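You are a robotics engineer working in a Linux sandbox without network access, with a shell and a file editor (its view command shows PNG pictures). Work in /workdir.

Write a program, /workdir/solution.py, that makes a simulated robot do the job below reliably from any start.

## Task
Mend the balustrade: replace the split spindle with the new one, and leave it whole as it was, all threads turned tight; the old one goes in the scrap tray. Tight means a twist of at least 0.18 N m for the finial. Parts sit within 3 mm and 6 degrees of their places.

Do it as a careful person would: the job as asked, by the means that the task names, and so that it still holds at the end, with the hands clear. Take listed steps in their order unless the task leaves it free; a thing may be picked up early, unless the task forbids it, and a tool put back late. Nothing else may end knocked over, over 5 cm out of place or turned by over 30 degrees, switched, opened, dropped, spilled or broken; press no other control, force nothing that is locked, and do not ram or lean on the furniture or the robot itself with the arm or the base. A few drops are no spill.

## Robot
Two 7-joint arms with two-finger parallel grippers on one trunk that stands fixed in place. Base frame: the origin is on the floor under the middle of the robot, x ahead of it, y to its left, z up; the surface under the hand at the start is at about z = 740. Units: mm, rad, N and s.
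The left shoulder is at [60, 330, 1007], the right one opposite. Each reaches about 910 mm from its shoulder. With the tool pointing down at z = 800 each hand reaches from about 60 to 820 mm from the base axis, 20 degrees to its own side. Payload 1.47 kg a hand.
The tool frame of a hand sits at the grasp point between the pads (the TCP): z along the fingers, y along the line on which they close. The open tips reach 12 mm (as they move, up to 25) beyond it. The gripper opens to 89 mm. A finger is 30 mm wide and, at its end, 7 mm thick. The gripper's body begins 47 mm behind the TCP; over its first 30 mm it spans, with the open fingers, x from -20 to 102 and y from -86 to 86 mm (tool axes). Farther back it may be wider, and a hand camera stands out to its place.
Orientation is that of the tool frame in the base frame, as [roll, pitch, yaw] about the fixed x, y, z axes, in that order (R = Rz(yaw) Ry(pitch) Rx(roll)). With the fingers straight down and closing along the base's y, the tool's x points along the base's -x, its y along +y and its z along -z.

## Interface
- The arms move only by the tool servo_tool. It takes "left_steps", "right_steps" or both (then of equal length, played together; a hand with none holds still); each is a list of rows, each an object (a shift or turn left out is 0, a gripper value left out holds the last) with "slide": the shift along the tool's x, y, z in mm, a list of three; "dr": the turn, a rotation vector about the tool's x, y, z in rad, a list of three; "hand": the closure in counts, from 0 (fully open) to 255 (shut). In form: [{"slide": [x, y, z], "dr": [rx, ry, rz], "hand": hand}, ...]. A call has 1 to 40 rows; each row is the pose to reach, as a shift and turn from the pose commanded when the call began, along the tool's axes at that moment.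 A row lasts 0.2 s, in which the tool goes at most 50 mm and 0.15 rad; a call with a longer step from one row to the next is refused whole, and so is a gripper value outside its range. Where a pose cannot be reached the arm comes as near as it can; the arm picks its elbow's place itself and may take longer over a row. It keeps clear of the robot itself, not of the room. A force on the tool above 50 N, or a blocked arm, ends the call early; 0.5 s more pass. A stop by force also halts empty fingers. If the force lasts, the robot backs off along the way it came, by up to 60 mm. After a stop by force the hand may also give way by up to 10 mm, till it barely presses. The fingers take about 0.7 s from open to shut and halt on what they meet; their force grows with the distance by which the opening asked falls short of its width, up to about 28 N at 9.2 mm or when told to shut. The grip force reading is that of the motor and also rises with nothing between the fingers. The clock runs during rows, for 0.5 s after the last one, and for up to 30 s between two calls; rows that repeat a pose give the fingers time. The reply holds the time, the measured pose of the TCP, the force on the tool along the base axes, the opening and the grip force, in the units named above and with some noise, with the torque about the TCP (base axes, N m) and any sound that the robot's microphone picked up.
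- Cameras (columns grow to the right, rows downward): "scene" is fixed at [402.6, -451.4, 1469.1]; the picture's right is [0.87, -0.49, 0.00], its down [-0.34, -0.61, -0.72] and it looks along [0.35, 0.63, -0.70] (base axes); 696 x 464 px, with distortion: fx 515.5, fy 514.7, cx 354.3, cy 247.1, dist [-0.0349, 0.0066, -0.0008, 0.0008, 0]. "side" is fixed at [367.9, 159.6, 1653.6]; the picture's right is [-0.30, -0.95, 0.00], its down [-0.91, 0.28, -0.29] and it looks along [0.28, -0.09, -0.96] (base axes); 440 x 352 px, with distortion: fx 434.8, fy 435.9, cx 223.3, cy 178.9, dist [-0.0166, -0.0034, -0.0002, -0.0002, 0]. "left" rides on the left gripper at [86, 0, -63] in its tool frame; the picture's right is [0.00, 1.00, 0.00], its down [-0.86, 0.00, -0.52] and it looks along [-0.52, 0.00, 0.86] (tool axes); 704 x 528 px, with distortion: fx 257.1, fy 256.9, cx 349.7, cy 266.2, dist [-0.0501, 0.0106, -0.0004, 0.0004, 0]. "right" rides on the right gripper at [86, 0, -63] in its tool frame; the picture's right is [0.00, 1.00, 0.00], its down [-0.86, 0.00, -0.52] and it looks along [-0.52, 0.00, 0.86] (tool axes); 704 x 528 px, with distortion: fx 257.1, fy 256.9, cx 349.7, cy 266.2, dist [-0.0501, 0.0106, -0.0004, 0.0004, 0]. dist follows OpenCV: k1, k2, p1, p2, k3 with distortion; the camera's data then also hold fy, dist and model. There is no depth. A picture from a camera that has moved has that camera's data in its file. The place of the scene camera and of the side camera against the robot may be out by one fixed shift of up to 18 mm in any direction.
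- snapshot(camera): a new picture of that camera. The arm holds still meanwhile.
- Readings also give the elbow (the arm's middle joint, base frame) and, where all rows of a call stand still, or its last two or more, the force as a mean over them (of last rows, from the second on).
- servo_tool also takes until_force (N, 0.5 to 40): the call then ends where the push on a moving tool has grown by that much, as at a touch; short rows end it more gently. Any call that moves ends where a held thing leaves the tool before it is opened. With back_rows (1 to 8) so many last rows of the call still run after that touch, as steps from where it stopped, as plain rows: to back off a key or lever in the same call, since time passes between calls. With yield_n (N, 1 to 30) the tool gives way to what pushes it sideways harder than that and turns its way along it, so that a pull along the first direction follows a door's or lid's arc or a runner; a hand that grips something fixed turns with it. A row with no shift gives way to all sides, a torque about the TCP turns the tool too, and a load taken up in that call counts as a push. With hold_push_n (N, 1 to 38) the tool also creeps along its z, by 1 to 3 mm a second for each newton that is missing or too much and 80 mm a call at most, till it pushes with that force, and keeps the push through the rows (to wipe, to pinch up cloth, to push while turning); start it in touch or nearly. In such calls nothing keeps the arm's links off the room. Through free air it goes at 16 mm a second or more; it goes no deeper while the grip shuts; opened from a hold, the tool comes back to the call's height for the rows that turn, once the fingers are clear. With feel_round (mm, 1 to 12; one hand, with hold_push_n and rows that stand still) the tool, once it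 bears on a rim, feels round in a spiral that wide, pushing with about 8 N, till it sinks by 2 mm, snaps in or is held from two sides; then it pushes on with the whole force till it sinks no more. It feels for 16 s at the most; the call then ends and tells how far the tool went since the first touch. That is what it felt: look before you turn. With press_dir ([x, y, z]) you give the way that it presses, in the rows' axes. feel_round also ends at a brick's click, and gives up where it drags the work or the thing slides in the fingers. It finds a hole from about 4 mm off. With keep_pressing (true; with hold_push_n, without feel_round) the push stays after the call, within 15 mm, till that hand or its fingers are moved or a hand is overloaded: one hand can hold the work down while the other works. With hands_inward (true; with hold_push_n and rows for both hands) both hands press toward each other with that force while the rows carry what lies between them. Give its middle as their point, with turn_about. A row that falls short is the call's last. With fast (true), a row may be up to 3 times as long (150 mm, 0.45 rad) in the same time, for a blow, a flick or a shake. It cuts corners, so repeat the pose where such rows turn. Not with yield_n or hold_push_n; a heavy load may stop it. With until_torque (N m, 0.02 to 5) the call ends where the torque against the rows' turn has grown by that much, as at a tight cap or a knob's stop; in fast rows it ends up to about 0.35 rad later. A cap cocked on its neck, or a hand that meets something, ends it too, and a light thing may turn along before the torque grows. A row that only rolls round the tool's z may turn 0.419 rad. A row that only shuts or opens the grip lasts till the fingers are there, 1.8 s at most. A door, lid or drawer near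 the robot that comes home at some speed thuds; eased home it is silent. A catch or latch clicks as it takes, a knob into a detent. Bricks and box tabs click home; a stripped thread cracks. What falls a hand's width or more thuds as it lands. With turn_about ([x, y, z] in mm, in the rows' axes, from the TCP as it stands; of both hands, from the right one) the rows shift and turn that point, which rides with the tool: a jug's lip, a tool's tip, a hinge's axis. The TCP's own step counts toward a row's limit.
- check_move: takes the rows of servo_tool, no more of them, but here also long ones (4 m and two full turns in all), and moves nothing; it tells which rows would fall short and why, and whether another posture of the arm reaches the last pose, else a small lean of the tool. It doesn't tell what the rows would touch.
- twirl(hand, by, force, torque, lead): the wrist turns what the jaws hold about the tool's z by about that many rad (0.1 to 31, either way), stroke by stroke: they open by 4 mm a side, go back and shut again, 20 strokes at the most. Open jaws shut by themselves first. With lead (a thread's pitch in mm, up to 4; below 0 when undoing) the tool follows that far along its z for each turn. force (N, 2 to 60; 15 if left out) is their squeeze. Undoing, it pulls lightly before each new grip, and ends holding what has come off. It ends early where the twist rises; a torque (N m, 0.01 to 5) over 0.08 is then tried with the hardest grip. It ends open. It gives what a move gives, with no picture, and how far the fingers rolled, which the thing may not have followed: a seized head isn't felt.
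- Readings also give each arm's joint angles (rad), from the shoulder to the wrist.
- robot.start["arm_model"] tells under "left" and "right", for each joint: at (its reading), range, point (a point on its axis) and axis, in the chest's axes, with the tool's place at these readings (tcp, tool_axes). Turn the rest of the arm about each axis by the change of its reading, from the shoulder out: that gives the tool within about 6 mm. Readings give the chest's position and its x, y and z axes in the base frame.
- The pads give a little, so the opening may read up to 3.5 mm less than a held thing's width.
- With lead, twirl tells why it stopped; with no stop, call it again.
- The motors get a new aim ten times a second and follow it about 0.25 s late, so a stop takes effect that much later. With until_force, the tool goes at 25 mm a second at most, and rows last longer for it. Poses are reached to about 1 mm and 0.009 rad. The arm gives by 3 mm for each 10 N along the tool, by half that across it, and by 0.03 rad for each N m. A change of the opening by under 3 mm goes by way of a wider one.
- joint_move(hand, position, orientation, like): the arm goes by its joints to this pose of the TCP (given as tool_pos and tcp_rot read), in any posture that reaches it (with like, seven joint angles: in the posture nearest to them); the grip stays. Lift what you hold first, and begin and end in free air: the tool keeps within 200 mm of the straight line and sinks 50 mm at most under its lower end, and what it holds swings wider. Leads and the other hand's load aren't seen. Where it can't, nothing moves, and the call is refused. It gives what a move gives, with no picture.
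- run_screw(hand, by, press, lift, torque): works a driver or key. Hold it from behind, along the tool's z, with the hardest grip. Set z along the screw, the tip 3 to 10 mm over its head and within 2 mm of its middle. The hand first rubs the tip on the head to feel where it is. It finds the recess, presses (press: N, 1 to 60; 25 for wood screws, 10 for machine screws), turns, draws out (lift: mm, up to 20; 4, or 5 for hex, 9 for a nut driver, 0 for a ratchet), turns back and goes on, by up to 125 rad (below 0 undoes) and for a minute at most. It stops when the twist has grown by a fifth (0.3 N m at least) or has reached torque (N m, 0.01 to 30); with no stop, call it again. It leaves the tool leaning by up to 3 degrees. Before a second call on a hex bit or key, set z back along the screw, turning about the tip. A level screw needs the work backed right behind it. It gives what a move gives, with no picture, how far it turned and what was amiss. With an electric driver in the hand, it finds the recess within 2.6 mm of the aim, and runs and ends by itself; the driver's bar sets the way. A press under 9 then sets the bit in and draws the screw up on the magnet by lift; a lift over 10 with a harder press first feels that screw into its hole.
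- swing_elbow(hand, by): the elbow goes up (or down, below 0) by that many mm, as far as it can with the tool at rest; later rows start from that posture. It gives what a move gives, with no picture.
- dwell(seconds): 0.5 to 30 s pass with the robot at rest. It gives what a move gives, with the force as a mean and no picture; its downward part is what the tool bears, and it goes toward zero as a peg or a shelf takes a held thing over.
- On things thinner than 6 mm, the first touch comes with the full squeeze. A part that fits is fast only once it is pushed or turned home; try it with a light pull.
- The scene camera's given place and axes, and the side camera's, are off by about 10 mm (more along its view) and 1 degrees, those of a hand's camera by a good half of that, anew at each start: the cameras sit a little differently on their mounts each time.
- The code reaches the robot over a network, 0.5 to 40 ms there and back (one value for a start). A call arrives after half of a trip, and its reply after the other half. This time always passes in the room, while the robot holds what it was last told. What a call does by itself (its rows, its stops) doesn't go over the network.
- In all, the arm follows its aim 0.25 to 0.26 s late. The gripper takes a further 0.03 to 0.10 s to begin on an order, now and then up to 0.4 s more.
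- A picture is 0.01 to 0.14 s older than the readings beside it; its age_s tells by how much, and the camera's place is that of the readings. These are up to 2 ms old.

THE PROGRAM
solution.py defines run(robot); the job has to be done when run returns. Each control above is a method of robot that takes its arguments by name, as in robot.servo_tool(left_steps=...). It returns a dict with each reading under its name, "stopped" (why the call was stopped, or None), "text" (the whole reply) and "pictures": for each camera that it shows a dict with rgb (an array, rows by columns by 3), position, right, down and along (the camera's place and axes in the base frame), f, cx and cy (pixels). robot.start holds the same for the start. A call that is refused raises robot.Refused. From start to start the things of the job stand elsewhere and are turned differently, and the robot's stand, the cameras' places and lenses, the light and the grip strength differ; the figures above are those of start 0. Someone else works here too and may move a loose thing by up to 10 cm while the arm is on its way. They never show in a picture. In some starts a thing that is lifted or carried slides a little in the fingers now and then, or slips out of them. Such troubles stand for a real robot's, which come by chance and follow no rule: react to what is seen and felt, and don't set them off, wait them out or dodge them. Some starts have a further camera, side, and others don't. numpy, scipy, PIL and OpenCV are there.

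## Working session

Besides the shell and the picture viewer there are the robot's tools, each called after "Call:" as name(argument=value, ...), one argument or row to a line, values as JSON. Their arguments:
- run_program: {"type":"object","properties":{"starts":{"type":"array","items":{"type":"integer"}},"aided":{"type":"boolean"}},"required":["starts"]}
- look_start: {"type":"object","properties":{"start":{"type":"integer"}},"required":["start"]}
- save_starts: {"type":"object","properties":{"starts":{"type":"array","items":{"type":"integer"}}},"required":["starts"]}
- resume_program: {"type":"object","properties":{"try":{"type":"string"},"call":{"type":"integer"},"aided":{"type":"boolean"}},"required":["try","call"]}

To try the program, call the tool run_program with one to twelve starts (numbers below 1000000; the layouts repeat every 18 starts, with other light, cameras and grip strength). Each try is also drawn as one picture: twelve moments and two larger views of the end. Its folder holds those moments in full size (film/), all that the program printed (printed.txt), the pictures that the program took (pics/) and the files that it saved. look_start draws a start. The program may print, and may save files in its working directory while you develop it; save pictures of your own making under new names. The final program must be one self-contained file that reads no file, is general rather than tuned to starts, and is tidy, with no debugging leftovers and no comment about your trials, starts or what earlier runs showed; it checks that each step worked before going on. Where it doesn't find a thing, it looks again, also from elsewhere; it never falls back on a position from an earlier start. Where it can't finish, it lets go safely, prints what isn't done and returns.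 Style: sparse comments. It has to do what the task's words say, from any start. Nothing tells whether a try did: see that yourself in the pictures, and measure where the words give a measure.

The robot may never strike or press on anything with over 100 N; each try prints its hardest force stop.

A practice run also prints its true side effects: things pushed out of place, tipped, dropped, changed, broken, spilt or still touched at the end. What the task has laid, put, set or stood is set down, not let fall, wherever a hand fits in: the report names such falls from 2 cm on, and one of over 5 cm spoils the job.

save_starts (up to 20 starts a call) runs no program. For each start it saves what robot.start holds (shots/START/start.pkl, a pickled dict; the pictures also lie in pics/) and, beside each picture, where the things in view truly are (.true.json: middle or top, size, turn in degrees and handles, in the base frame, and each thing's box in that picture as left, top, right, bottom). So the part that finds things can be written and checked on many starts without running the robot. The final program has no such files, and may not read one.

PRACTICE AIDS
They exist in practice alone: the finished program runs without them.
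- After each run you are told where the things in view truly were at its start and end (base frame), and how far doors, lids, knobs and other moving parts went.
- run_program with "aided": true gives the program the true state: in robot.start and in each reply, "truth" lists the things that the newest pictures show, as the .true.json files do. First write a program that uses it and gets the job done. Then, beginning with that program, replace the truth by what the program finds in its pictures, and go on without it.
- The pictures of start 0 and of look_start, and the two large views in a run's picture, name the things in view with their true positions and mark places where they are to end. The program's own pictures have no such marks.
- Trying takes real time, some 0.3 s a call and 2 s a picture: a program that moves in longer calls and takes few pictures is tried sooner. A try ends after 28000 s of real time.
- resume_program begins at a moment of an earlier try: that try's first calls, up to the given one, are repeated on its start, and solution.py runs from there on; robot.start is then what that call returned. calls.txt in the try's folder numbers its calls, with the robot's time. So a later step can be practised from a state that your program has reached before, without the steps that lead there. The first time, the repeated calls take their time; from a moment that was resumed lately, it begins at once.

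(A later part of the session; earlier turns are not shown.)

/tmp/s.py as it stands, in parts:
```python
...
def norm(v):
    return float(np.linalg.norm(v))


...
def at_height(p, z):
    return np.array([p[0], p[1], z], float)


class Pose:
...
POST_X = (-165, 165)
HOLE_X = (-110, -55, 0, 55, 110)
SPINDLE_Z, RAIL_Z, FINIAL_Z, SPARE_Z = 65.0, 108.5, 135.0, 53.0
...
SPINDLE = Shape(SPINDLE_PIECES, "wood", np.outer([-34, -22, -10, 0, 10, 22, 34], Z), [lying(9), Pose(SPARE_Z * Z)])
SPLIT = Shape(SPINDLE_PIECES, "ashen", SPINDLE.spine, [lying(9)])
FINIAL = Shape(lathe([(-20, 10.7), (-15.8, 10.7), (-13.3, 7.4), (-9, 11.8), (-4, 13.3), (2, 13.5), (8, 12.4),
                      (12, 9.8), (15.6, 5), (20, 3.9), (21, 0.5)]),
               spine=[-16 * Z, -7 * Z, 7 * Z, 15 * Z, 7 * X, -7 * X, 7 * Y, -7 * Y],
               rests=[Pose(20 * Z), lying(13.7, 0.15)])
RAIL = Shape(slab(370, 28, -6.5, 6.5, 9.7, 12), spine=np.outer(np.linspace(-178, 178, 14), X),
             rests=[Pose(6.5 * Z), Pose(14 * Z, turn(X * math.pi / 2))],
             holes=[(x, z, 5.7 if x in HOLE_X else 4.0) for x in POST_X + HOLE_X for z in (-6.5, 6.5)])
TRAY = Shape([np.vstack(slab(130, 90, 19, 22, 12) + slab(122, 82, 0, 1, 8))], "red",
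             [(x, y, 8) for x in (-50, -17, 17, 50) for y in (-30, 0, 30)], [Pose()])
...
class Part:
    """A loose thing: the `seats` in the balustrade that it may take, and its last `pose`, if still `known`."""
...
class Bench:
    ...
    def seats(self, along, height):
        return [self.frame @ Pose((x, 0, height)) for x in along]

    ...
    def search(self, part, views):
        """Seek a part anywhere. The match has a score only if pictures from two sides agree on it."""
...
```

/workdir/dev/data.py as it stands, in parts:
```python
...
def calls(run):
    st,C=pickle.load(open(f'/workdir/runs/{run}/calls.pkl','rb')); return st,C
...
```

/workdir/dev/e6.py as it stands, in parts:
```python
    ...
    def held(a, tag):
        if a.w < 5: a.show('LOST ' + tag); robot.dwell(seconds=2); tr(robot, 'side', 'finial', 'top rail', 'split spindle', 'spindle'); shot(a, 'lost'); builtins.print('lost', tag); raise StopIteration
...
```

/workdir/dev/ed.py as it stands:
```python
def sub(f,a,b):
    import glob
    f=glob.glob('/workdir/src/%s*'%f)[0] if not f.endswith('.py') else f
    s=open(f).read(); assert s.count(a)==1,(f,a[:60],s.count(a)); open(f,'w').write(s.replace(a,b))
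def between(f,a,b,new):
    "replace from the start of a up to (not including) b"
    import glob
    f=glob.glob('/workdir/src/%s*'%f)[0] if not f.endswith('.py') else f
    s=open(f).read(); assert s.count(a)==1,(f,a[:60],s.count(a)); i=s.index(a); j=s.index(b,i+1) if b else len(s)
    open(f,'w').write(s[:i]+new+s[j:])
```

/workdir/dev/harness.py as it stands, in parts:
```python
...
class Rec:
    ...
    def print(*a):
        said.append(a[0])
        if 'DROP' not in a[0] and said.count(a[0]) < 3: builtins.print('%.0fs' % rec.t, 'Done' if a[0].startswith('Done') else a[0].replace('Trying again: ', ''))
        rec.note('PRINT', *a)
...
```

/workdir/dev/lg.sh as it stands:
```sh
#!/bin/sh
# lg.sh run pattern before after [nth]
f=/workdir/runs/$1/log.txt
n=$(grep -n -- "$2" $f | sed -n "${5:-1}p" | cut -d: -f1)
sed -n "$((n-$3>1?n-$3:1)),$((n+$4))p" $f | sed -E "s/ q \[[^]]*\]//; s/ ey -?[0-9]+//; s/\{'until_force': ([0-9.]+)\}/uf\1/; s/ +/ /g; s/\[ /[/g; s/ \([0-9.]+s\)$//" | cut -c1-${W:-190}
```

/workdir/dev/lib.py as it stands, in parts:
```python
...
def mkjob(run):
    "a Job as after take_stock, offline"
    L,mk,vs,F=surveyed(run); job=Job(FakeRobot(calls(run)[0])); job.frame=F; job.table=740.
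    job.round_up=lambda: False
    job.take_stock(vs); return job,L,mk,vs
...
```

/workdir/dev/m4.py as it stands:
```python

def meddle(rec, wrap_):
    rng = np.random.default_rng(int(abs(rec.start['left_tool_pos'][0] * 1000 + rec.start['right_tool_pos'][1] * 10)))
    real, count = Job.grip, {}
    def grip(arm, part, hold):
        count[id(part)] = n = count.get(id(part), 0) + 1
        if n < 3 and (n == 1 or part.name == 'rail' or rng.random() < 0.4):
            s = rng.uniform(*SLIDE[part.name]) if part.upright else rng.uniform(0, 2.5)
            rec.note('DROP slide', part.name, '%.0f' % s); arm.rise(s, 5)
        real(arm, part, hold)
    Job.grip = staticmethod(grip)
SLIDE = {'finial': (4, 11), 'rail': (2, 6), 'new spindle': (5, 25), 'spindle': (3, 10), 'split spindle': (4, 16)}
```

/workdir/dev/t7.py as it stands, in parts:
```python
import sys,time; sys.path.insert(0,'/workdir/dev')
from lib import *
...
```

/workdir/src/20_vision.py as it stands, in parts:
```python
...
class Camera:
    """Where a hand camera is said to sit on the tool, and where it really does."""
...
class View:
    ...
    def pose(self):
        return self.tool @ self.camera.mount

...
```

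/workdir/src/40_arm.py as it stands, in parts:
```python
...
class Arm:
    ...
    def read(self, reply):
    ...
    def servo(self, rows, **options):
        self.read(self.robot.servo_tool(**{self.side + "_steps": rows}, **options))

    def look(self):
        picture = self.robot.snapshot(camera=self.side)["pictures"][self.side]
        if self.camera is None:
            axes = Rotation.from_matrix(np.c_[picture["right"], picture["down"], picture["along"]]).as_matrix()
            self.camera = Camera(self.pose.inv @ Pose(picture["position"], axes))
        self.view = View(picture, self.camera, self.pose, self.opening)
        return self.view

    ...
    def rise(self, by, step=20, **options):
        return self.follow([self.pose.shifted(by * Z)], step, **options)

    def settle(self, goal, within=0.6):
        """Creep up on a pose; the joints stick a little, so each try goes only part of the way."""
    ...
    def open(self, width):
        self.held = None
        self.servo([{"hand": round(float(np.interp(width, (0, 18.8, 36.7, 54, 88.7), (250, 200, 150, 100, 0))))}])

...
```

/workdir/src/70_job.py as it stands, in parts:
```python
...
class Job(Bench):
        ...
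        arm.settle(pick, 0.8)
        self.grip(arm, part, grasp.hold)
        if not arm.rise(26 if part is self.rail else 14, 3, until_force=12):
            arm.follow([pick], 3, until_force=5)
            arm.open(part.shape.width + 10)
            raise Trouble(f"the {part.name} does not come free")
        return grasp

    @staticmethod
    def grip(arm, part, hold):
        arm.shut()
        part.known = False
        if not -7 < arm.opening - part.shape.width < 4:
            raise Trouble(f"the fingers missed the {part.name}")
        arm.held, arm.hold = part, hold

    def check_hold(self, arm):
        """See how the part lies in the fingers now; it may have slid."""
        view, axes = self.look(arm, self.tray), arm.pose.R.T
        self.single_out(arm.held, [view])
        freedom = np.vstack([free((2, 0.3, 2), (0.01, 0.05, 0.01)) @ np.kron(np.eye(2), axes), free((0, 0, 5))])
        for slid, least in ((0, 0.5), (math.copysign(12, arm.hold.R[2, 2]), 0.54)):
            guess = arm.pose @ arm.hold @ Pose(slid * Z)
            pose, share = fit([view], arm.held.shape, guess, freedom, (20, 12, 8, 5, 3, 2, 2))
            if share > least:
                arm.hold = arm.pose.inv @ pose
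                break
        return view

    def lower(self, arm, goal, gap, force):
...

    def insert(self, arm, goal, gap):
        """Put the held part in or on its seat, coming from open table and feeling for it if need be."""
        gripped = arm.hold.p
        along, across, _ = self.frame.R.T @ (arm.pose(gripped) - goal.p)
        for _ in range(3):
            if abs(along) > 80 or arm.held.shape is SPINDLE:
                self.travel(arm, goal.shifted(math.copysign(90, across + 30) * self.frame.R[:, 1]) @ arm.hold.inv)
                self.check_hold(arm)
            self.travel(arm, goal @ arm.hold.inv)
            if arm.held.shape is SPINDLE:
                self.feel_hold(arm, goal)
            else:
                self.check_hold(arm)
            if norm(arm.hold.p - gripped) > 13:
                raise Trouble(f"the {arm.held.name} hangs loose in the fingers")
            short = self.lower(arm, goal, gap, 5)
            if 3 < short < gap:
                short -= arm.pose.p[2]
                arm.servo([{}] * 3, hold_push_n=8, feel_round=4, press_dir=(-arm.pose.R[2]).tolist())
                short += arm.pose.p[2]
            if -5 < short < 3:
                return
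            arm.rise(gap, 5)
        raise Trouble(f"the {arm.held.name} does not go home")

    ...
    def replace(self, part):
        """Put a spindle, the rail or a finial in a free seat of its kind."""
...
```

View /workdir/runs/025_start137/film.png

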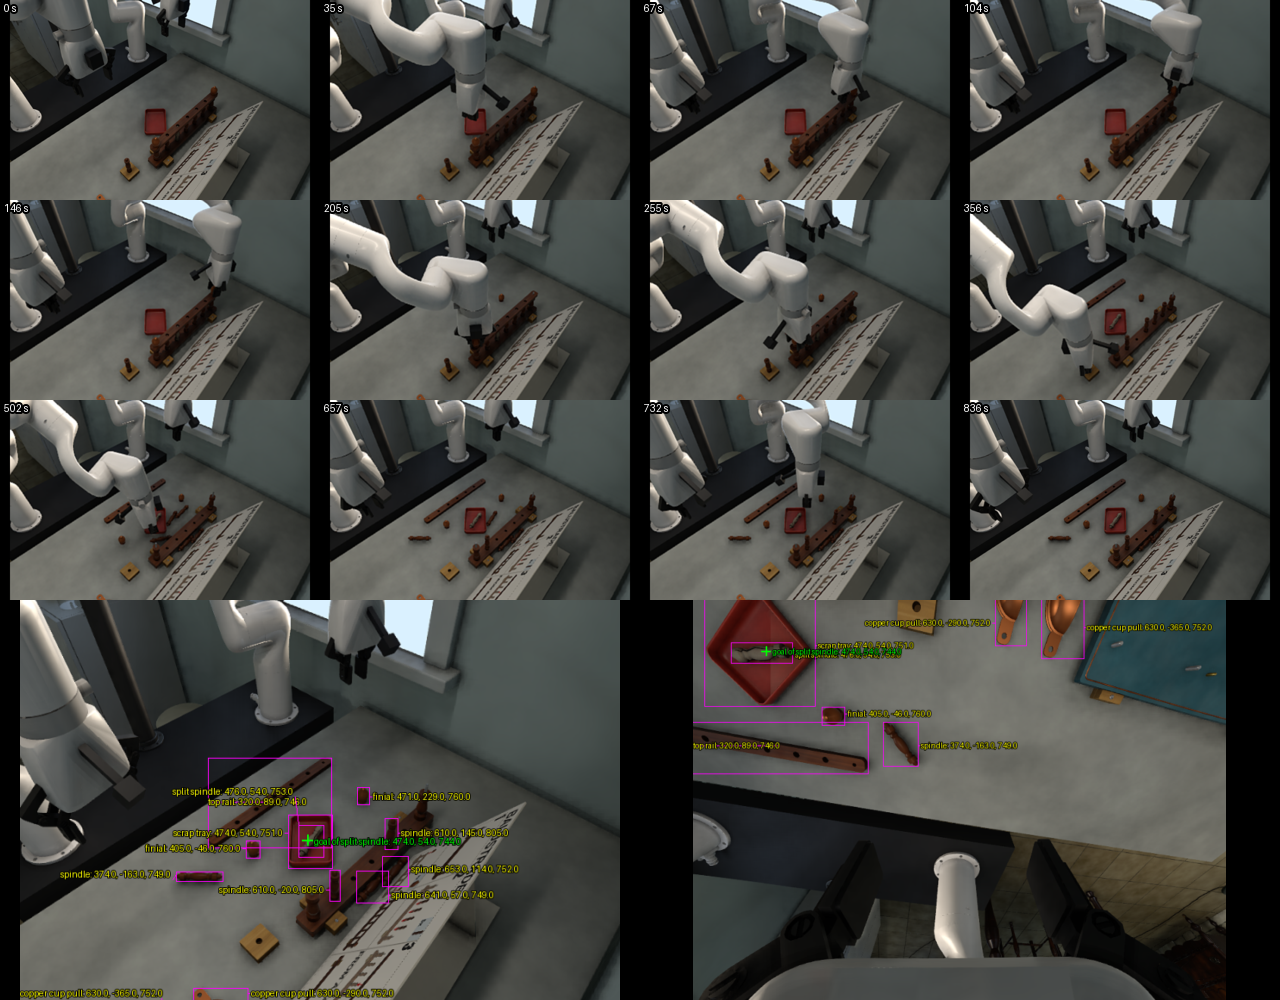

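```bash
cd /workdir && W=230 sh dev/lg.sh 025_start137 "STEP replace new" 0 48
```

```text
STEP replace new spindle
#206 check_move r reaches<plan<fetch<replace every row is in reach
GRASP right hold [0. 0. 22.] pick [570. -171.8 815.3] ax[0 0 -100] yaw 45 tw 2.7 place [610.1 35. 827.3] ax[0 0 -100] yaw 75 tw 2.4 open 39
#207 346s r open<fetch<replace<attempt [480.8 41.9 823.3] f [0.5 0.8 -1. ] tz 0.0 w 38.8 
#208 352s r follow<follow<travel<fetch [572. -169.9 885.1] f [0.9 0.4 0.3] tz 0.05 w 38.8 
#209 snapshot r look<look<fetch<replace 
TRACK new spindle OK [569.5 -171.9 793.3] ax[0 0 100] yaw 0 [99] ERR [-0.5 0.1 0.3] true yaw -90.0 tilt 0
#210 352s r follow<follow<settle<fetch [569.3 -172.3 885. ] f [-0.2 -0.2 0. ] tz 0.0 w 38.8 
#211 356s r follow<follow<fetch<replace uf5 [569.3 -174.4 818.9] f [0.3 -0.8 0.1] tz -0.02 w 38.8 
#212 356s r follow<follow<settle<fetch [570. -171. 814.4] f [0.1 -0.5 -0.8] tz 0.0 w 38.8 
#213 357s r follow<follow<settle<fetch [570.3 -171.8 815.8] f [0.3 0.6 0.2] tz 0.01 w 38.8 
#214 358s r follow<follow<settle<fetch [569.4 -172.4 814.6] f [-0.4 -0.1 -0.2] tz 0.01 w 38.8 
#215 359s r shut<grip<fetch<replace [570.1 -172.1 814.8] f [-0.6 0.8 -0.5] tz -0.03 w 17.5 
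#216 361s r follow<follow<rise<fetch uf12 [569.6 -171.1 829.5] f [-1.1 0.2 -0.5] tz -0.01 w 17.1 
#217 364s r follow<follow<travel<insert [519.6 34.7 851.4] f [0.2 0.1 -0.4] tz -0.02 w 17.1 
#218 snapshot r look<look<check_hold<insert 
HOLD new spindle [-0.8 0.2 23.2] ax[2 -1 -100] yaw 180 [60] ERR [-0.5 -1.2 -1.8] true yaw -60.0 tilt 0
#219 366s r follow<follow<travel<insert [609.2 34.4 859.1] f [0.5 0.8 0.1] tz 0.01 w 17.1 
#220 366s r follow<follow<settle<lower [595.8 35.4 858.5] f [0.8 0.1 0.4] tz 0.03 w 17.1 
#221 368s r follow<follow<lower<feel_hold uf2.5 [596.7 36.3 848.1] f [0.2 0. 0. ] tz -0.03 w 17.1 
#222 368s r follow<follow<settle<lower [596.6 36.4 848.1] f [-0.4 -0.3 0.3] tz 0.0 w 17.1 
#223 369s r follow<follow<settle<lower [596.6 36.4 848.1] f [-0.4 -0.5 -0.4] tz 0.0 w 17.1 
#224 370s r follow<follow<settle<lower [595.9 35.8 848. ] f [1.6 -0.8 -0.1] tz -0.04 w 17.1 
#225 372s r follow<follow<rise<lower uf2.5 [596.4 35. 835.8] f [-0.4 -0.9 0.6] tz 0.0 w 17.1 stopped in row 11 (right hand): the force on the tool changed by as much as was asked; the commanded pose now 
SHORT -1.8
#226 373s r follow<follow<rise<feel_hold [596.2 34.7 840.4] f [-0.6 0.6 -0.2] tz 0.02 w 17.1 
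#227 374s r follow<follow<settle<lower [610.8 35.4 840.8] f [0.4 -0.6 -0.6] tz 0.01 w 17.1 
#228 374s r follow<follow<lower<insert uf5 [611. 35.7 840.7] f [-0.4 -0.2 0.3] tz 0.0 w 17.1 
#229 375s r follow<follow<settle<lower [609.8 34.8 840.5] f [0. 1.1 -0.3] tz 0.01 w 17.1 
#230 377s r follow<follow<settle<lower [610.8 35.5 842.4] f [0.1 0.7 -0.6] tz -0.02 w 17.1 
#231 378s r follow<follow<settle<lower [610.1 35.2 840. ] f [0.1 0.1 0.6] tz -0.01 w 17.1 
#232 380s r follow<follow<rise<lower uf5 [609.4 34.7 830.9] f [-0.4 -2.4 -0.7] tz -0.02 w 17.1 stopped in row 8 (right hand): the force on the tool changed by as much as was asked; the commanded pose now l
SHORT 4.1
#233 398s r insert<replace<attempt {'hold_push_n': 8, 'feel_round': 4} [610.1 31.1 825.7] f [-0.6 9.1 5.8] tz -0.01 w 17.5 the right tool went since the first touch: [0.0, -3.9, -1.3]
#234 399s r open<let_go<replace<attempt [609.9 31.4 825.9] f [0. -0.4 -0.7] tz -0.01 w 27.8 
#235 402s r follow<follow<rise<let_go [612.6 22.3 900.1] f [0.4 0.4 -0.1] tz 0.01 w 27.8 
STEP find new spindle
#236 snapshot r look<look<find<let_go 
TRACK new spindle unsure [610.1 35. 805.3] ax[0 0 100] yaw 90 [] ERR [-30.9 -22. 56.3] true yaw -179.0 tilt 90
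#237 406s r follow<follow<travel<withdraw [463.4 -175.7 999. ] f [0.1 -0.4 0.4] tz 0.02 w 27.8 
#238 407s r follow<follow<travel<withdraw [441.4 -206.1 1011.5] f [0.1 -1.2 0.4] tz 0.01 w 27.8 
#239 408s r follow<follow<travel<withdraw [400.7 -261.2 1041.6] f [0. 0.7 0.4] tz 0.01 w 27.8 
#240 409s r repose<unwind<withdraw<engage [399.6 -259.7 1039.5] f [-0.4 0.2 0.2] tz 0.02 w 27.8 
#241 410s l follow<follow<travel<find [398.4 246.6 1032.6] f [-0.6 0. 0.9] tz 0.06 w 39.4 
#242 414s l follow<follow<travel<find [382.8 133.7 935.6] f [-0.2 0.4 -0.3] tz -0.02 w 39.4 
#243 416s l follow<follow<travel<find [380.7 115. 913.4] f [-0.5 0.6 0. ] tz 0.01 w 39.4 
#244 snapshot l look<look<find<let_go 
TRACK new spindle gone [610.1 35. 805.3] ax[0 0 100] yaw 90 [8] ERR [-30.9 -22. 56.3] true yaw -179.0 tilt 90
SEARCH new spindle 1.69 [523.9 172. 749.3] ax[-8 100 0] yaw 95 [93, 80] ERR [-0.1 0. 0.3] true yaw -175.0 tilt 90
```

```bash
cd /workdir && python3 - <<'E'
import glob,re,numpy as np
def pf(l):
    m=re.search(r'\[([-\d. ]+)\] f \[([-\d. ]+)\]',l); return np.array(m.group(1).split(),float),np.array(m.group(2).split(),float)
n=0
for f in sorted(glob.glob('/workdir/runs/0[12][0-9]*/log.txt')):
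    if f.split('/')[3][:3]<'018': continue
    L=open(f).read().split('\n'); step=''; n+=1
    for i,l in enumerate(L):
        if l.startswith('STEP replace'): step=l[13:]
        if 'feel_round' in l:
            try:
                p0,_=pf(L[i-2]); p,fo=pf(l); nx=[pf(x)[0] for x in L[i+1:i+3] if ' f [' in x]
            except Exception as e: print('?',f,e); continue
            print(f.split('/')[3],step[:6],L[i-1].split()[1],'moved',(p-p0).round(1),'f',fo,'then',(nx[-1]-p).round(1),'sank' if 'sank' in l else l.split(' ey ')[1][4:40])
print(n)
E
```

```text
018_start20 new sp 6.5 moved [-1.8  0.1 -6.1] f [ 0.2 -0.3 -0.2] then [ 0.3  0.2 80.9] sank
018_start27 rail 19.5 moved [ -0.7   0.  -20.5] f [-1.   1.   0.6] then [ 0.5 -0.4 41.8] sank
018_start28 new sp 5.5 moved [ 3.  -0.4 -9.2] f [-0.7  1.1  8.3] then [ 0.6 -1.4 91.7]  the right tool went since the first
018_start33 new sp 6.1 moved [-0.3  0.  -5.3] f [-0.1 -0.3  0.5] then [ 1.2 -0.1 79.5] sank
018_start33 finial 5.5 moved [-0.7 -2.1 -5.2] f [-0.3  0.8  0. ] then [ 0.3  0.1 -0.4] sank
018_start33 finial 5.2 moved [ 1.5 -0.8 -5. ] f [ 1.4 -0.7 -0.3] then [-0.1 -0.3 -0.3] sank
018_start36 rail 24.2 moved [  1.2   2.8 -24.3] f [-12.1   1.4  10.2] then [ 3.1  3.8 34.2] the left tool went since the first t
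018_start57 finial 6.1 moved [ 1.8 -1.  -4.8] f [ 0.2 -0.2  0.8] then [-1.   0.  -0.5] sank
019_start45  5.8 moved [ 3.5 -1.9 -8. ] f [-2.2  1.8  8.5] then [ 0.3 -2.9 91.8]  the right tool went since the first
019_start45  8.1 moved [  2.5  -1.8 -10.2] f [-2.4  1.   9.3] then [ 0.4 -1.8 93.8]  the right tool went since the first
019_start45 rail 23.1 moved [ -0.4  -3.9 -23.9] f [-0.7 -0.5  1. ] then [ 0.4  0.  52.9] sank
019_start45 rail 23.6 moved [  0.    2.8 -23.9] f [ 0.  -0.7  1.5] then [ 0.  -1.  37.1] sank
019_start48 rail 10.3 moved [ -2.6   0.3 -10.1] f [ 0.1  0.2 -0.6] then [ 1.  -0.3 39.6] sank
019_start48 finial 5.4 moved [-1.1 -1.2 -4.9] f [-0.6  0.3  1.4] then [ 1.2  0.2 -0.5] sank
019_start55 new sp 5.1 moved [ 0.4 -1.  -5.4] f [0.  0.4 1. ] then [-0.2  0.3 80.8]  the right tool went since the first
019_start75 rail 5.7 moved [-0.1  2.3 -0.4] f [1.8 2.  6.6] then [-1.4 -1.1 39.5] the left tool went since the first t
020_start46 rail 22.1 moved [  0.1   2.2 -23.1] f [-6.3 -2.5  9. ] then [ 2.4  6.1 33.5] the left tool went since the first t
020_start49 new sp 4.1 moved [ 0.8 -1.8 -6.3] f [-0.7  0.  -0.2] then [-0.3  0.5 81. ] sank
020_start55 new sp 5.6 moved [ 2.4 -1.9 -5.3] f [-6.   6.2  5.9] then [ 3.8 -5.4 76.4]  the right tool went since the first
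020_start61 finial 5.0 moved [-1.4 -1.3 -5.3] f [ 0.3  0.6 -0.7] then [ 0.8  2.1 -0.2] sank
021_start72 finial 5.9 moved [ 1.4  0.1 -5.2] f [  0.  -14.1   9.8] then [ 0.1  0.4 -0.4]  the right tool went since the first
021_start87 new sp 13.8 moved [ 0.6  0.  -3. ] f [-0.5 -0.7  8.1] then [-92.3  -0.8   4.1]  the right tool went since the first
021_start87 new sp 10.6 moved [ 0.  -0.7 -1.1] f [-0.9 -1.9  7.3] then [-91.1   0.6   7.3]  the right tool went since the first
023_start102 new sp 19.1 moved [  2.7  -0.7 -51.9] f [0.  0.2 1.3] then [ 86.7   0.7 180.4] sank
023_start112 new sp 4.2 moved [-1.4  2.9 -5.6] f [-6.6  1.7 10.5] then [ 1.1  1.4 75.9] the left tool went since the first t
023_start115 finial 5.3 moved [-0.9 -0.2 -4.8] f [ 0.8  0.1 -0.2] then [-0.1 -0.3 -0.5] sank
023_start116 rail 23.3 moved [ -0.6   0.3 -23.3] f [ 0.5  0.3 -0.2] then [-0.6  0.3 41.5] sank
024_start114 new sp 13.4 moved [  0.4  -0.8 -11. ] f [0.3 0.2 1.9] then [ 0.  -1.1 64.5] sank
024_start114 rail 23.6 moved [  0.9  -0.1 -23.3] f [-0.2 -0.2  0.9] then [-0.3  0.3 35.7] sank
024_start123 new sp 5.4 moved [ 0.  -2.7 -9.3] f [-2.3 -0.1  9.3] then [ 0.8 -3.9 95.1]  the right tool went since the first
024_start127 rail 15.6 moved [ -0.4   0.2 -16.1] f [ 0.6 -0.2 -0.5] then [ 0.   0.2 40.7] sank
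024_start127 finial 5.8 moved [ 1.9 -1.  -5.2] f [ 0.4 -0.6  1.2] then [-0.6 -0.4 -0.3] sank
024_start24 finial 5.9 moved [ 1.7 -0.4 -5.6] f [-0.5  0.2  0.7] then [-0.4 -0.7 -0.5] sank
025_start131 new sp 6.7 moved [ -2.   -4.5 -20.9] f [2.4 6.9 6.2] then [-89.5   2.4  16.1]  the right tool went since the first
025_start131 finial 5.3 moved [-0.4  0.2 -4.5] f [-0.2  0.7  1.8] then [ 0.3  0.2 -0.5] sank
025_start137 new sp 4.1 moved [ 0.7 -3.6 -5.2] f [-0.6  9.1  5.8] then [ 2.5 -8.8 74.4]  the right tool went since the first
025_start77 rail 4.4 moved [-1.3  1.3 -0.3] f [ 1.3 -0.4 -1.7] then [-1.1 -4.5 39.1] sank
025_start77 rail 17.5 moved [ -2.1  -0.5 -16.5] f [ 0.8 -0.9  0.3] then [-0.1 -0.1 39.6] sank
70
```

```bash
cd /workdir && sed -n 228,240p runs/025_start137/calls.txt | cut -c1-200; cat dev/mk.sh; python3 - <<'E'
import sys; sys.path.insert(0,'/workdir/dev')
from data import *
C=calls('025_start137')
print(type(C[1]), C[233].keys() if isinstance(C[233],dict) else '')
for i in (232,233,234,235):
    print(i, str(C[i].get('text'))[:420].replace('\n',' | '))
E
```

```text
228 374.5 s servo_tool
229 375.2 s servo_tool
230 376.7 s servo_tool
231 378.2 s servo_tool
232 380.4 s servo_tool
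233 397.7 s servo_tool
234 399.1 s servo_tool
235 401.5 s servo_tool
236 401.5 s snapshot
237 405.6 s servo_tool
238 406.6 s servo_tool
239 408.1 s servo_tool
240 409.0 s joint_move
#!/bin/sh
# mk.sh [extra files]: practice build with logging
cd /workdir && cat src/*.py "$@" dev/instr.py dev/harness.py > solution.py && python3 -c "import solution" && wc -l src/*.py | tail -1Traceback (most recent call last):
  File "<stdin>", line 4, in <module>
IndexError: tuple index out of range
```

```bash
cd /workdir && cat dev/harness.py; cat > /tmp/x.py <<'E'

def run(robot):
    np.set_printoptions(precision=1, suppress=True)
    def show(tag, r):
        print(tag, r['right_tool_pos'], r['right_force'], r['stopped'])
    show('start', robot.start)
    r = robot.servo_tool(right_steps=[{'slide': [0, 0, k]} for k in (1, 2, 3, 4)], until_force=2); show('push', r)
    r = robot.servo_tool(right_steps=[{'hand': 175}]); show('open', r)
    for k in range(3):
        r = robot.servo_tool(right_steps=[{'slide': [0, 0, -10 * j]} for j in (1, 2)]); show('rise', r)
E
cat src/*.py /tmp/x.py > solution.py
```

```text
# ================= practice harness (not part of the final file)
import pickle, time, traceback, builtins, sys
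np.set_printoptions(precision=1, suppress=True, linewidth=200)
class Rec:
    def __init__(s, robot):
        s.r, s.start, s.Refused, s.calls = robot, robot.start, robot.Refused, []
        s.log = open('log.txt', 'w', buffering=1); s.pics = 0; s.t = 0; s.truth = None
    def note(s, *a): builtins.print(*a, file=s.log)
    def __getattr__(s, name):
        def call(**kw):
            if s.t > 1700: raise RuntimeError('time cap')
            f, st = sys._getframe(1), []
            while f and len(st) < 9: st.append(f.f_code.co_name); f = f.f_back
            st = [n for n in st if n not in ('servo', 'run', 'real_run', '<module>', '<listcomp>', '<genexpr>', 'inner', 'mend', 'main', '_run_code', '_run_module_as_main')][:4]
            try: rep = getattr(s.r, name)(**kw)
            except s.Refused as e:
                s.calls.append((name, kw, str(e))); s.note('#%d' % len(s.calls), name, '<'.join(st), 'REFUSED', e); raise
            keep = dict(rep); keep['text'] = '\n'.join(l for l in rep['text'].split('\n') if not l.startswith(('truth', 'left_', 'right_', 'chest', 'time', 'left joints', 'right joints', 'head pan')))
            keep['pictures'] = {k: {**p, 'rgb': cv2.imencode('.png', np.asarray(p['rgb']))[1]} for k, p in rep.get('pictures', {}).items()}
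            s.calls.append((name, kw, keep)); s.truth = rep.get('truth', s.truth)
            side = kw.get('hand') or kw.get('camera') or ('left' if 'left_steps' in kw else 'right')
            o = {k: v for k, v in kw.items() if k in ('until_force', 'until_torque', 'hold_push_n', 'feel_round')}
            if side + '_tool_pos' in rep:
                s.t = rep['time']
                s.note('#%d' % len(s.calls), '%.0fs' % s.t, side[0], '<'.join(st), o or '', np.array(rep[side + '_tool_pos']), 'f', np.array(rep[side + '_force']), 'tz', rep[side + '_ft_torque'][2], 'w', rep[side + '_gripper_width'], 'q', np.array(rep[side + '_joint angles'])[[2, 4, 5, 6]], 'ey %.0f' % rep[side + '_elbow'][1], keep['text'][:110].replace('\n', '|'))
            else: s.note('#%d' % len(s.calls), name, side[0], '<'.join(st), keep['text'][:160] if name != 'snapshot' else '')
            return rep
        return call
def fmt(p): return 'None' if p is None else '%s ax%s yaw %.0f' % (p.p, (p.R[:, 2] * 100).round().astype(int), math.degrees(heading(p.R[:, 0])))
real_run = run
def run(robot):
    global print, REC
    REC = rec = Rec(robot); said = []
    def print(*a):
        said.append(a[0])
        if 'DROP' not in a[0] and said.count(a[0]) < 3: builtins.print('%.0fs' % rec.t, 'Done' if a[0].startswith('Done') else a[0].replace('Trying again: ', ''))
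        rec.note('PRINT', *a)
    try:
        if 'instrument' in globals(): instrument(rec)
        real_run(rec)
    except Exception:
        rec.note(traceback.format_exc()); builtins.print(traceback.format_exc()[-300:])
    finally:
        if type(robot).__name__ != 'Fake':
            pickle.dump(({k: v for k, v in robot.start.items() if k != 'pictures'}, rec.calls), open('calls.pkl', 'wb'))
```

Call:
resume_program(
  try="025_start137",
  call=233,
)

```text
start 137: the program ran to its end; ended at 402 s after 5 calls; force stops 0; side effects: none; picture: runs/026_start137/film.png
truly, at the start (base frame, mm): spindle middle [610.0, 200.0, 805.0], turned -90.0 degrees; spindle middle [610.0, 145.0, 805.0], turned -90.0 degrees; spindle middle [610.0, 90.0, 805.0], turned -90.0 degrees; spindle middle [570.0, -172.0, 793.0], turned -90.0 degrees; spindle middle [610.0, -20.0, 805.0], turned -90.0 degrees; top rail middle [610.0, 90.0, 848.0], turned -90.0 degrees; finial middle [610.0, 255.0, 875.0], turned -90.0 degrees; finial middle [610.0, -75.0, 875.0], turned -90.0 degrees; split spindle middle [610.0, 35.0, 805.0], turned -90.0 degrees; scrap tray top [479.0, 50.0, 744.0], turned -135.0 degrees; scrap tray middle [479.0, 50.0, 751.0], turned -135.0 degrees; copper cup pull middle [630.0, -290.0, 752.0], turned 0.0 degrees; leaflet middle [767.0, -28.0, 873.0], turned -86.0 degrees; copper cup pull middle [630.0, -365.0, 752.0], turned 0.0 degrees
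truly, at the end (base frame, mm): spindle middle [610.0, 200.0, 805.0], turned -90.0 degrees; spindle middle [610.0, 145.0, 805.0], turned -90.0 degrees; spindle middle [574.0, 48.0, 749.0], turned 5.0 degrees; spindle middle [642.0, 26.0, 749.0], turned -178.0 degrees; spindle middle [610.0, -20.0, 805.0], turned -90.0 degrees; top rail middle [320.0, 89.0, 746.0], turned -90.0 degrees; finial middle [471.0, 229.0, 760.0], turned -72.0 degrees; finial middle [451.0, -109.0, 760.0], turned -66.0 degrees; split spindle middle [479.0, 50.0, 753.0], turned -164.0 degrees; scrap tray top [479.0, 50.0, 744.0], turned -135.0 degrees; leaflet middle [767.0, -28.0, 873.0], turned -86.0 degrees; scrap tray middle [479.0, 50.0, 751.0], turned -135.0 degrees; copper cup pull middle [630.0, -290.0, 752.0], turned 0.0 degrees; copper cup pull middle [630.0, -365.0, 752.0], turned 0.0 degrees; unwaxed cup pull middle [780.0, -339.0, 752.0], turned -86.0 degrees
start [610.3, 31.0, 825.5] [-1.0, 8.7, 6.2] None
push [610.0, 31.3, 825.7] [-0.2, 0.2, -0.7] stopped in row 2 (right hand): the force on the tool changed by as much as was asked; the commanded pose now lies on the row's line, as far along as the tool got
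open [610.2, 31.1, 825.7] [-1.5, -0.5, -0.3] None
rise [609.8, 28.4, 845.5] [-0.5, -0.3, 0.4] None
rise [609.7, 27.4, 864.5] [-0.3, -0.1, -0.6] None
rise [610.8, 26.7, 885.2] [-1.0, 0.0, -0.1] None
```

View /workdir/runs/026_start137/film.png

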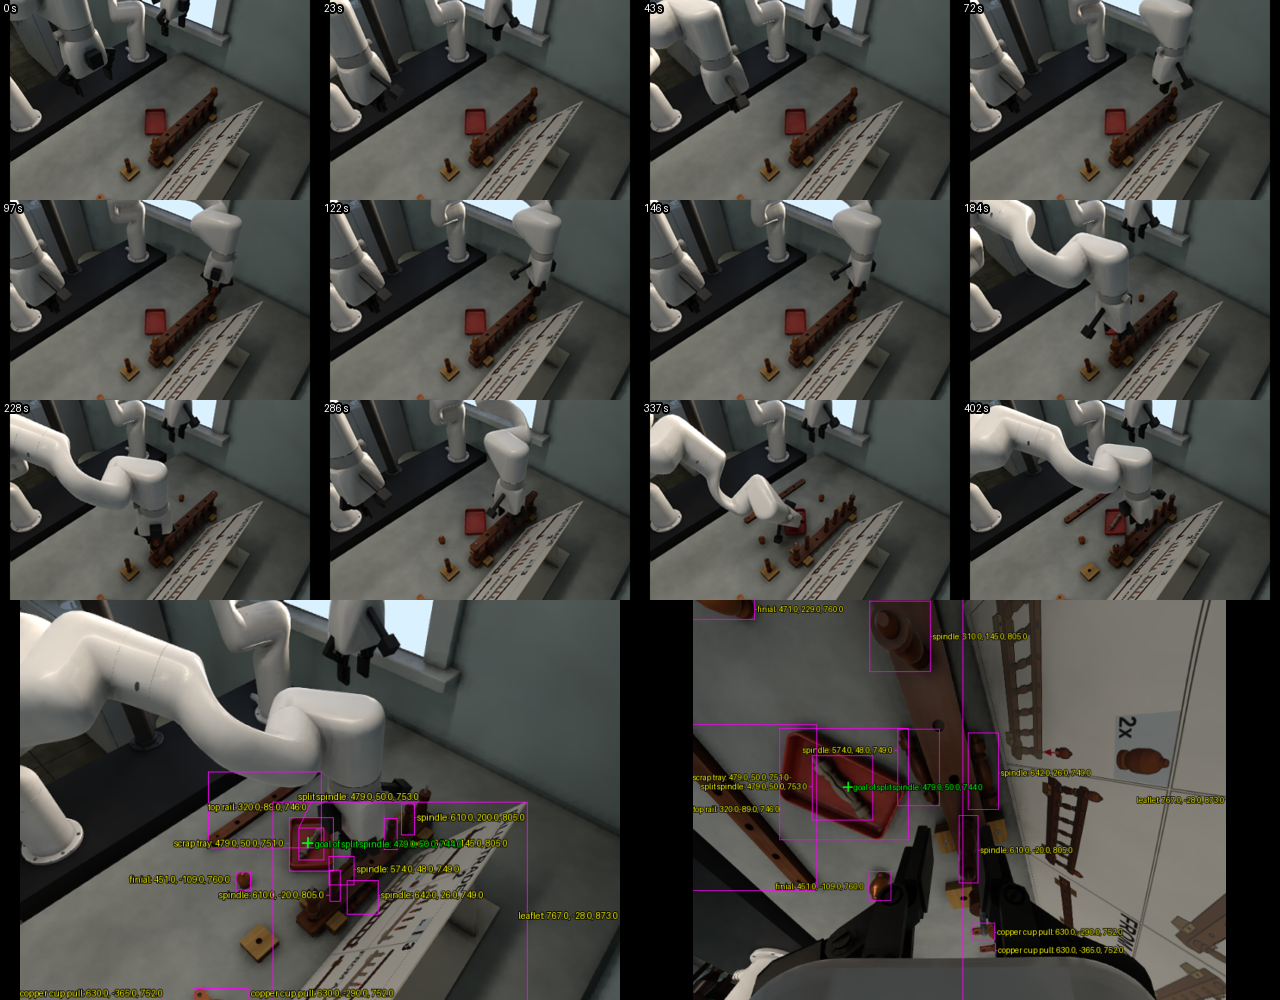

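```bash
cd /workdir && cat > /tmp/x.py <<'E'

def run(robot):
    def show(tag, r):
        T = robot.snapshot(camera='scene')['truth']
        print(tag, r['right_tool_pos'], r['right_force'], r['right_ft_torque'], r['right_gripper_width'], [(t['centre'], t.get('tilt')) for t in T if t['name'] == 'spindle' and 0 < t['centre'][1] < 120])
    show('start', robot.start)
    r = robot.servo_tool(right_steps=[{'slide': [0, 0, k]} for k in (1, 2, 3, 4)], until_force=2); show('push', r)
    r = robot.servo_tool(right_steps=[{'hand': 175}]); show('open', r)
    r = robot.servo_tool(right_steps=[{'slide': [0, 0, -10 * j]} for j in (1, 2)]); show('rise', r)
E
cat src/*.py /tmp/x.py > solution.py
```

```text
(no output)
```

Call:
resume_program(
  try="025_start137",
  call=233,
  aided=true,
)

```text
start 137: the program ran to its end; ended at 401 s after 7 calls; force stops 0; side effects: none; picture: runs/027_start137/film.png
truly, at the start (base frame, mm): spindle middle [610.0, 200.0, 805.0], turned -90.0 degrees; spindle middle [610.0, 145.0, 805.0], turned -90.0 degrees; spindle middle [610.0, 90.0, 805.0], turned -90.0 degrees; spindle middle [570.0, -172.0, 793.0], turned -90.0 degrees; spindle middle [610.0, -20.0, 805.0], turned -90.0 degrees; top rail middle [610.0, 90.0, 848.0], turned -90.0 degrees; finial middle [610.0, 255.0, 875.0], turned -90.0 degrees; finial middle [610.0, -75.0, 875.0], turned -90.0 degrees; split spindle middle [610.0, 35.0, 805.0], turned -90.0 degrees; scrap tray top [479.0, 50.0, 744.0], turned -135.0 degrees; scrap tray middle [479.0, 50.0, 751.0], turned -135.0 degrees; copper cup pull middle [630.0, -290.0, 752.0], turned 0.0 degrees; leaflet middle [767.0, -28.0, 873.0], turned -86.0 degrees; copper cup pull middle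 [630.0, -365.0, 752.0], turned 0.0 degrees
truly, at the end (base frame, mm): spindle middle [610.0, 200.0, 805.0], turned -90.0 degrees; spindle middle [610.0, 145.0, 805.0], turned -90.0 degrees; spindle middle [610.0, 90.0, 805.0], turned -90.0 degrees; spindle middle [610.0, 35.0, 805.0], turned -57.0 degrees; spindle middle [610.0, -20.0, 805.0], turned -90.0 degrees; top rail middle [320.0, 89.0, 746.0], turned -90.0 degrees; finial middle [471.0, 229.0, 760.0], turned -72.0 degrees; finial middle [451.0, -109.0, 760.0], turned -66.0 degrees; split spindle middle [479.0, 50.0, 753.0], turned -164.0 degrees; scrap tray top [479.0, 50.0, 744.0], turned -135.0 degrees; leaflet middle [767.0, -28.0, 873.0], turned -86.0 degrees; scrap tray middle [479.0, 50.0, 751.0], turned -135.0 degrees; copper cup pull middle [630.0, -290.0, 752.0], turned 0.0 degrees; copper cup pull middle [630.0, -365.0, 752.0], turned 0.0 degrees; unwaxed cup pull middle [780.0, -339.0, 752.0], turned -86.0 degrees
start [610.3, 31.0, 825.5] [-1.0, 8.7, 6.2] [0.5, 0.08, -0.02] 17.4 [([610.0, 90.0, 805.0], 0), ([610.0, 32.0, 805.0], 3)]
push [610.0, 31.3, 825.7] [-0.2, 0.2, -0.7] [-0.03, -0.02, 0.04] 17.4 [([610.0, 90.0, 805.0], 0), ([610.0, 32.0, 806.0], 4)]
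open [610.1, 31.0, 825.6] [-1.5, -0.5, -0.3] [0.01, 0.01, 0.03] 27.9 [([610.0, 90.0, 805.0], 0), ([610.0, 35.0, 805.0], 0)]
rise [610.2, 28.7, 845.5] [-0.3, -0.2, 0.6] [-0.03, 0.01, 0.0] 27.9 [([610.0, 90.0, 805.0], 0), ([610.0, 35.0, 805.0], 0)]
```

```bash
cd /workdir; cat > /tmp/a.py <<'E'
import sys,glob,re; sys.path.insert(0,'/workdir/dev')
from lib import *
rows=[]
for f in sorted(glob.glob('/workdir/runs/0*/log.txt')):
    run=f.split('/')[3]
    if run[:3] not in ('018','019','020','021','023','025'): continue
    L=open(f).read().split('\n'); C=None
    for i,l in enumerate(L):
        if l.startswith('HOLD new') and 'ERR' in l:
            v=[np.array(x.split(),float) for x in re.findall(r'\[([-\d. ]+)\]',l)]
            if abs(v[1][2])<95: continue
            C=C or calls(run)[1]
            n=int(L[i-1].split()[0][1:]); side='left' if L[i-1].split()[2]=='l' else 'right'
            k=max(j for j in range(n) if isinstance(C[j][2],dict) and side+'_tool_pos' in C[j][2])
            R=Rotation.from_euler('xyz',C[k][2][side+'_tcp_rot']).as_matrix()
            true=v[0]-R.T@v[-1]
            sh=[x.split()[1] for x in L[i:i+25] if x.startswith('SHORT')]
            tilt=re.search(r'tilt (\d+)',l).group(1)
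            rows.append((v[0][0],v[0][1],true[0],true[1],v[1][0],int(tilt)))
            if abs(true[0])>1.2 or int(tilt)>1 or abs(v[1][0])>3: print(run,'est',v[0],v[1][:2],'true',true.round(1),tilt,sh)
a=np.array(rows); ok=(np.abs(a[:,2])<4)&(a[:,5]<4); a=a[ok]
print(len(a),'prior rms',np.sqrt((a[:,2:4]**2).mean(0)),'est rms',np.sqrt(((a[:,:2]-a[:,2:4])**2).mean(0)),'bias',(a[:,:2]-a[:,2:4]).mean(0),'tilt est mean/rms %',a[:,4].mean(),a[:,4].std(), 'true tilt',np.bincount(a[:,5].astype(int)))
E
python3 /tmp/a.py
```

```text
018_start20 est [ 0.  0. 22.] [0. 0.] true [ 1.5  0.4 22.8] 0 ['6.5']
021_start87 est [ 0.  0. 22.] [0. 0.] true [-1.3 -0.1 31.2] 0 []
023_start102 est [ 0.  0. 22.] [0. 0.] true [-4.   1.7 45.5] 11 ['28.6', '27.3', '25.7']
023_start102 est [ 0.  0. 22.] [0. 0.] true [-8.9 -0.6 44.4] 20 ['28.6', '27.3', '25.7']
023_start102 est [ 0.  0. 22.] [0. 0.] true [-9.6 -0.2 44.6] 22 ['27.3', '25.7']
023_start102 est [ 0.  0. 22.] [0. 0.] true [-9.9 -0.6 43.8] 21 ['27.3', '25.7', '19.1']
023_start102 est [ 0.  0. 22.] [0. 0.] true [-10.8  -0.3  43.8] 24 ['25.7', '19.1']
023_start102 est [ 0.  0. 22.] [0. 0.] true [-10.6  -0.2  44. ] 24 ['25.7', '19.1']
023_start102 est [ 0.  0. 22.] [0. 0.] true [-13.3  -0.4  42. ] 28 ['19.1']
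023_start102 est [ 0.  0. 22.] [0. 0.] true [-13.3  -0.1  42.5] 28 ['19.1', '-7.7']
023_start102 est [ 0.  0. 22.] [0. 0.] true [-29.   -0.   19.9] 77 ['-7.7']
023_start102 est [ 0.  0. 22.] [0. 0.] true [-28.7   0.6  19.9] 77 ['-7.7']
023_start102 est [ 0.  0. 22.] [0. 0.] true [-28.2   0.5  20.7] 77 ['-7.0', '-7.3']
023_start102 est [ 0.  0. 22.] [0. 0.] true [-28.9  -0.1  20.1] 77 ['-7.0', '-7.3']
023_start102 est [ 0.  0. 22.] [0. 0.] true [-28.4  -0.2  20.6] 77 ['-7.3', '-8.7']
023_start102 est [ 0.  0. 22.] [0. 0.] true [-28.6   0.6  20.5] 77 ['-7.3', '-8.7']
023_start102 est [ 0.  0. 22.] [0. 0.] true [-29.3  -0.1  20. ] 77 ['-8.7', '-7.7']
023_start102 est [ 0.  0. 22.] [0. 0.] true [-28.1  -0.2  20.7] 77 ['-8.7', '-7.7']
023_start102 est [ 0.  0. 22.] [0. 0.] true [-28.7  -0.3  20.6] 77 ['-7.7', '-8.4']
023_start102 est [ 0.  0. 22.] [0. 0.] true [-29.2   0.1  20.4] 77 ['-7.7', '-8.4']
023_start102 est [ 0.  0. 22.] [0. 0.] true [-29.    0.1  20.2] 77 ['-8.4', '-7.3']
023_start102 est [ 0.  0. 22.] [0. 0.] true [-29.1  -0.1  20.5] 77 ['-8.4', '-7.3']
023_start102 est [ 0.  0. 22.] [0. 0.] true [-28.6   0.2  20.8] 77 ['-7.3']
023_start102 est [ 0.  0. 22.] [0. 0.] true [-29.    0.1  20.1] 77 ['-7.3']
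62 prior rms [0.58 0.4 ] est rms [0.61 0.4 ] bias [-0.06 -0.16] tilt est mean/rms % 0.016129032258064516 0.6837263998137628 true tilt [38 24]
```

```bash
cd /workdir && python3 - <<'E'
import sys; sys.path.insert(0,'dev')
from ed import *
sub('70', '''                short -= arm.pose.p[2]
                arm.servo([{}] * 3, hold_push_n=8, feel_round=4, press_dir=(-arm.pose.R[2]).tolist())
                short += arm.pose.p[2]
''', '''                short = self.coax(arm, goal @ arm.hold.inv)
''')
sub('70', '''    def insert(self, arm, goal, gap):
''', '''    @staticmethod
    def coax(arm, place):
        """Press again and, if need be, feel round for the hole; how far the hand then stays short of its place."""
        arm.rise(place.p[2] - 8 - arm.pose.p[2], 1.5, until_force=6)
        if arm.pose.p[2] > place.p[2] + 3:
            arm.servo([{}] * 3, hold_push_n=8, feel_round=4, press_dir=(-arm.pose.R[2]).tolist())
            if not arm.stopped and arm.held.shape is SPINDLE:
                # A spindle left cocked in its hole may spring out when it is let go.
                arm.rise(-4, 1, until_force=2)
                arm.settle(Pose(at_height(place.p, arm.pose.p[2]), place.R))
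        return arm.pose.p[2] - place.p[2]

    def insert(self, arm, goal, gap):
''')
E
grep -n "class Camera" -A14 src/20_vision.py
cat > dev/res.py <<'E'
"res.py run 'setup code' -> /tmp/hook.py, a meddle hook that skips the survey (for resume_program)"
import sys,base64,zlib,pickle; sys.path.insert(0,'/workdir/dev')
from lib import *
job,L,mk,vs=mkjob(sys.argv[1])
holes=job.split.seats
S=dict(cams=[(a.camera.mount.p,a.camera.mount.R) for a in [next(v for v,l in zip(vs,L) if l['side']==s) for s in ('right','left')]],F=(job.frame.p,job.frame.R),clutter=job.clutter.astype(np.float16),
       bad=[h is job.split.pose for h in holes].index(True),tray=(job.tray.pose.p,job.tray.pose.R),spare=job.spindles[-1].pose.p)
open('/tmp/hook.py','w').write('''
def meddle(rec, wrap_):
    import base64, zlib
    S = pickle.loads(zlib.decompress(base64.b64decode(%r)))
    def stock(s, v):
        s.frame, s.clutter = Pose(*S['F']), S['clutter'].astype(np.float32)
        for a, c in zip(s.arms, S['cams']): a.camera = Camera(Pose(*c)); a.look()
        holes, posts, top = s.seats(HOLE_X, SPINDLE_Z), s.seats(POST_X, FINIAL_Z), s.seats([0], RAIL_Z)
        s.rail = Part("rail", RAIL, top, top[0]); s.finials = [Part("finial", FINIAL, [p], p) for p in posts]
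        bad = holes[S['bad']]
        s.split, s.tray = Part("split spindle", SPLIT, holes, bad), Part("scrap tray", TRAY, (), Pose(*S['tray']))
        spare = Part("new spindle", SPINDLE, holes, Pose(S['spare']))
        s.spindles = [Part("spindle", SPINDLE, holes, h) for h in holes if h is not bad] + [spare]
        s.parts = [s.rail] + s.finials + s.spindles + [s.split, s.tray]; s.lead = s.arms[0]
        s.busy = max(s.arms, key=lambda a: norm(a.pose.p - a.rest.p))
        for p in [s.rail, s.split] + s.finials: p.known = False
        %s
    Job.survey, Job.take_stock = lambda s: None, stock
''' % (base64.b64encode(zlib.compress(pickle.dumps(S))), sys.argv[2]))
E
python3 dev/res.py 025_start130 "spare.pose = bad" && sh dev/mk.sh /tmp/hook.py; for r in 130 102; do grep -m1 -A1 "STEP replace rail" runs/025_start$r/log.txt | tail -1 | cut -c1-30;  grep -m1 -A1 "STEP drag rail" runs/025_start$r/log.txt | tail -1 | cut -c1-30; done
```

```text
33:class Camera:
34-    """Where a hand camera is said to sit on the tool, and where it really does."""
35-
36-    def __init__(self, mount):
37-        self.given = self.mount = mount
38-
39-
40-class View:
41-    """One picture, with maps of how well each pixel matches each material."""
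42-
43-    def __init__(self, picture, camera, tool, opening):
44-        self.camera, self.tool, self.opening = camera, tool, opening
45-        self.focal = np.array([picture["f"], picture.get("fy", picture["f"])], float)
46-        self.centre = np.array([picture["cx"], picture["cy"]], float)
47-        self.dist = np.array(picture.get("dist", np.zeros(5)), float)
 1683 total
GRASP None (0.1s)
#378 599s r open<drag<park<rep
GRASP None (0.1s)
#407 652s l open<drag<park<rep
```

Call:
resume_program(
  try="025_start130",
  call=377,
  aided=true,
)

```text
start 130: the program ran to its end; ended at 1056 s after 277 calls; force stops 0; side effects: none; picture: runs/028_start130/film.png
truly, at the start (base frame, mm): spindle middle [610.0, 250.0, 805.0], turned -90.0 degrees; spindle middle [610.0, 195.0, 805.0], turned -90.0 degrees; spindle middle [610.0, 140.0, 805.0], turned -90.0 degrees; spindle middle [570.0, -122.0, 793.0], turned -90.0 degrees; spindle middle [610.0, 30.0, 805.0], turned -90.0 degrees; top rail middle [610.0, 140.0, 848.0], turned -90.0 degrees; finial middle [610.0, 305.0, 875.0], turned -90.0 degrees; finial middle [610.0, -25.0, 875.0], turned -90.0 degrees; split spindle middle [610.0, 85.0, 805.0], turned -90.0 degrees; scrap tray top [733.0, -138.0, 744.0], turned -91.0 degrees
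truly, at the end (base frame, mm): spindle middle [610.0, 250.0, 805.0], turned -90.0 degrees; spindle middle [610.0, 195.0, 805.0], turned -90.0 degrees; spindle middle [610.0, 140.0, 805.0], turned -90.0 degrees; spindle middle [610.0, 85.0, 805.0], turned -90.0 degrees; spindle middle [610.0, 29.0, 805.0], turned 105.0 degrees; top rail middle [611.0, 140.0, 848.0], turned -90.0 degrees; finial middle [610.0, -25.0, 875.0], turned -108.0 degrees; finial middle [610.0, 305.0, 875.0], turned -86.0 degrees; split spindle middle [732.0, -138.0, 753.0], turned 118.0 degrees; scrap tray top [733.0, -138.0, 744.0], turned -91.0 degrees; copper cup pull middle [630.0, -240.0, 752.0], turned 0.0 degrees; copper cup pull middle [630.0, -315.0, 752.0], turned 0.0 degrees
1056s Done
```

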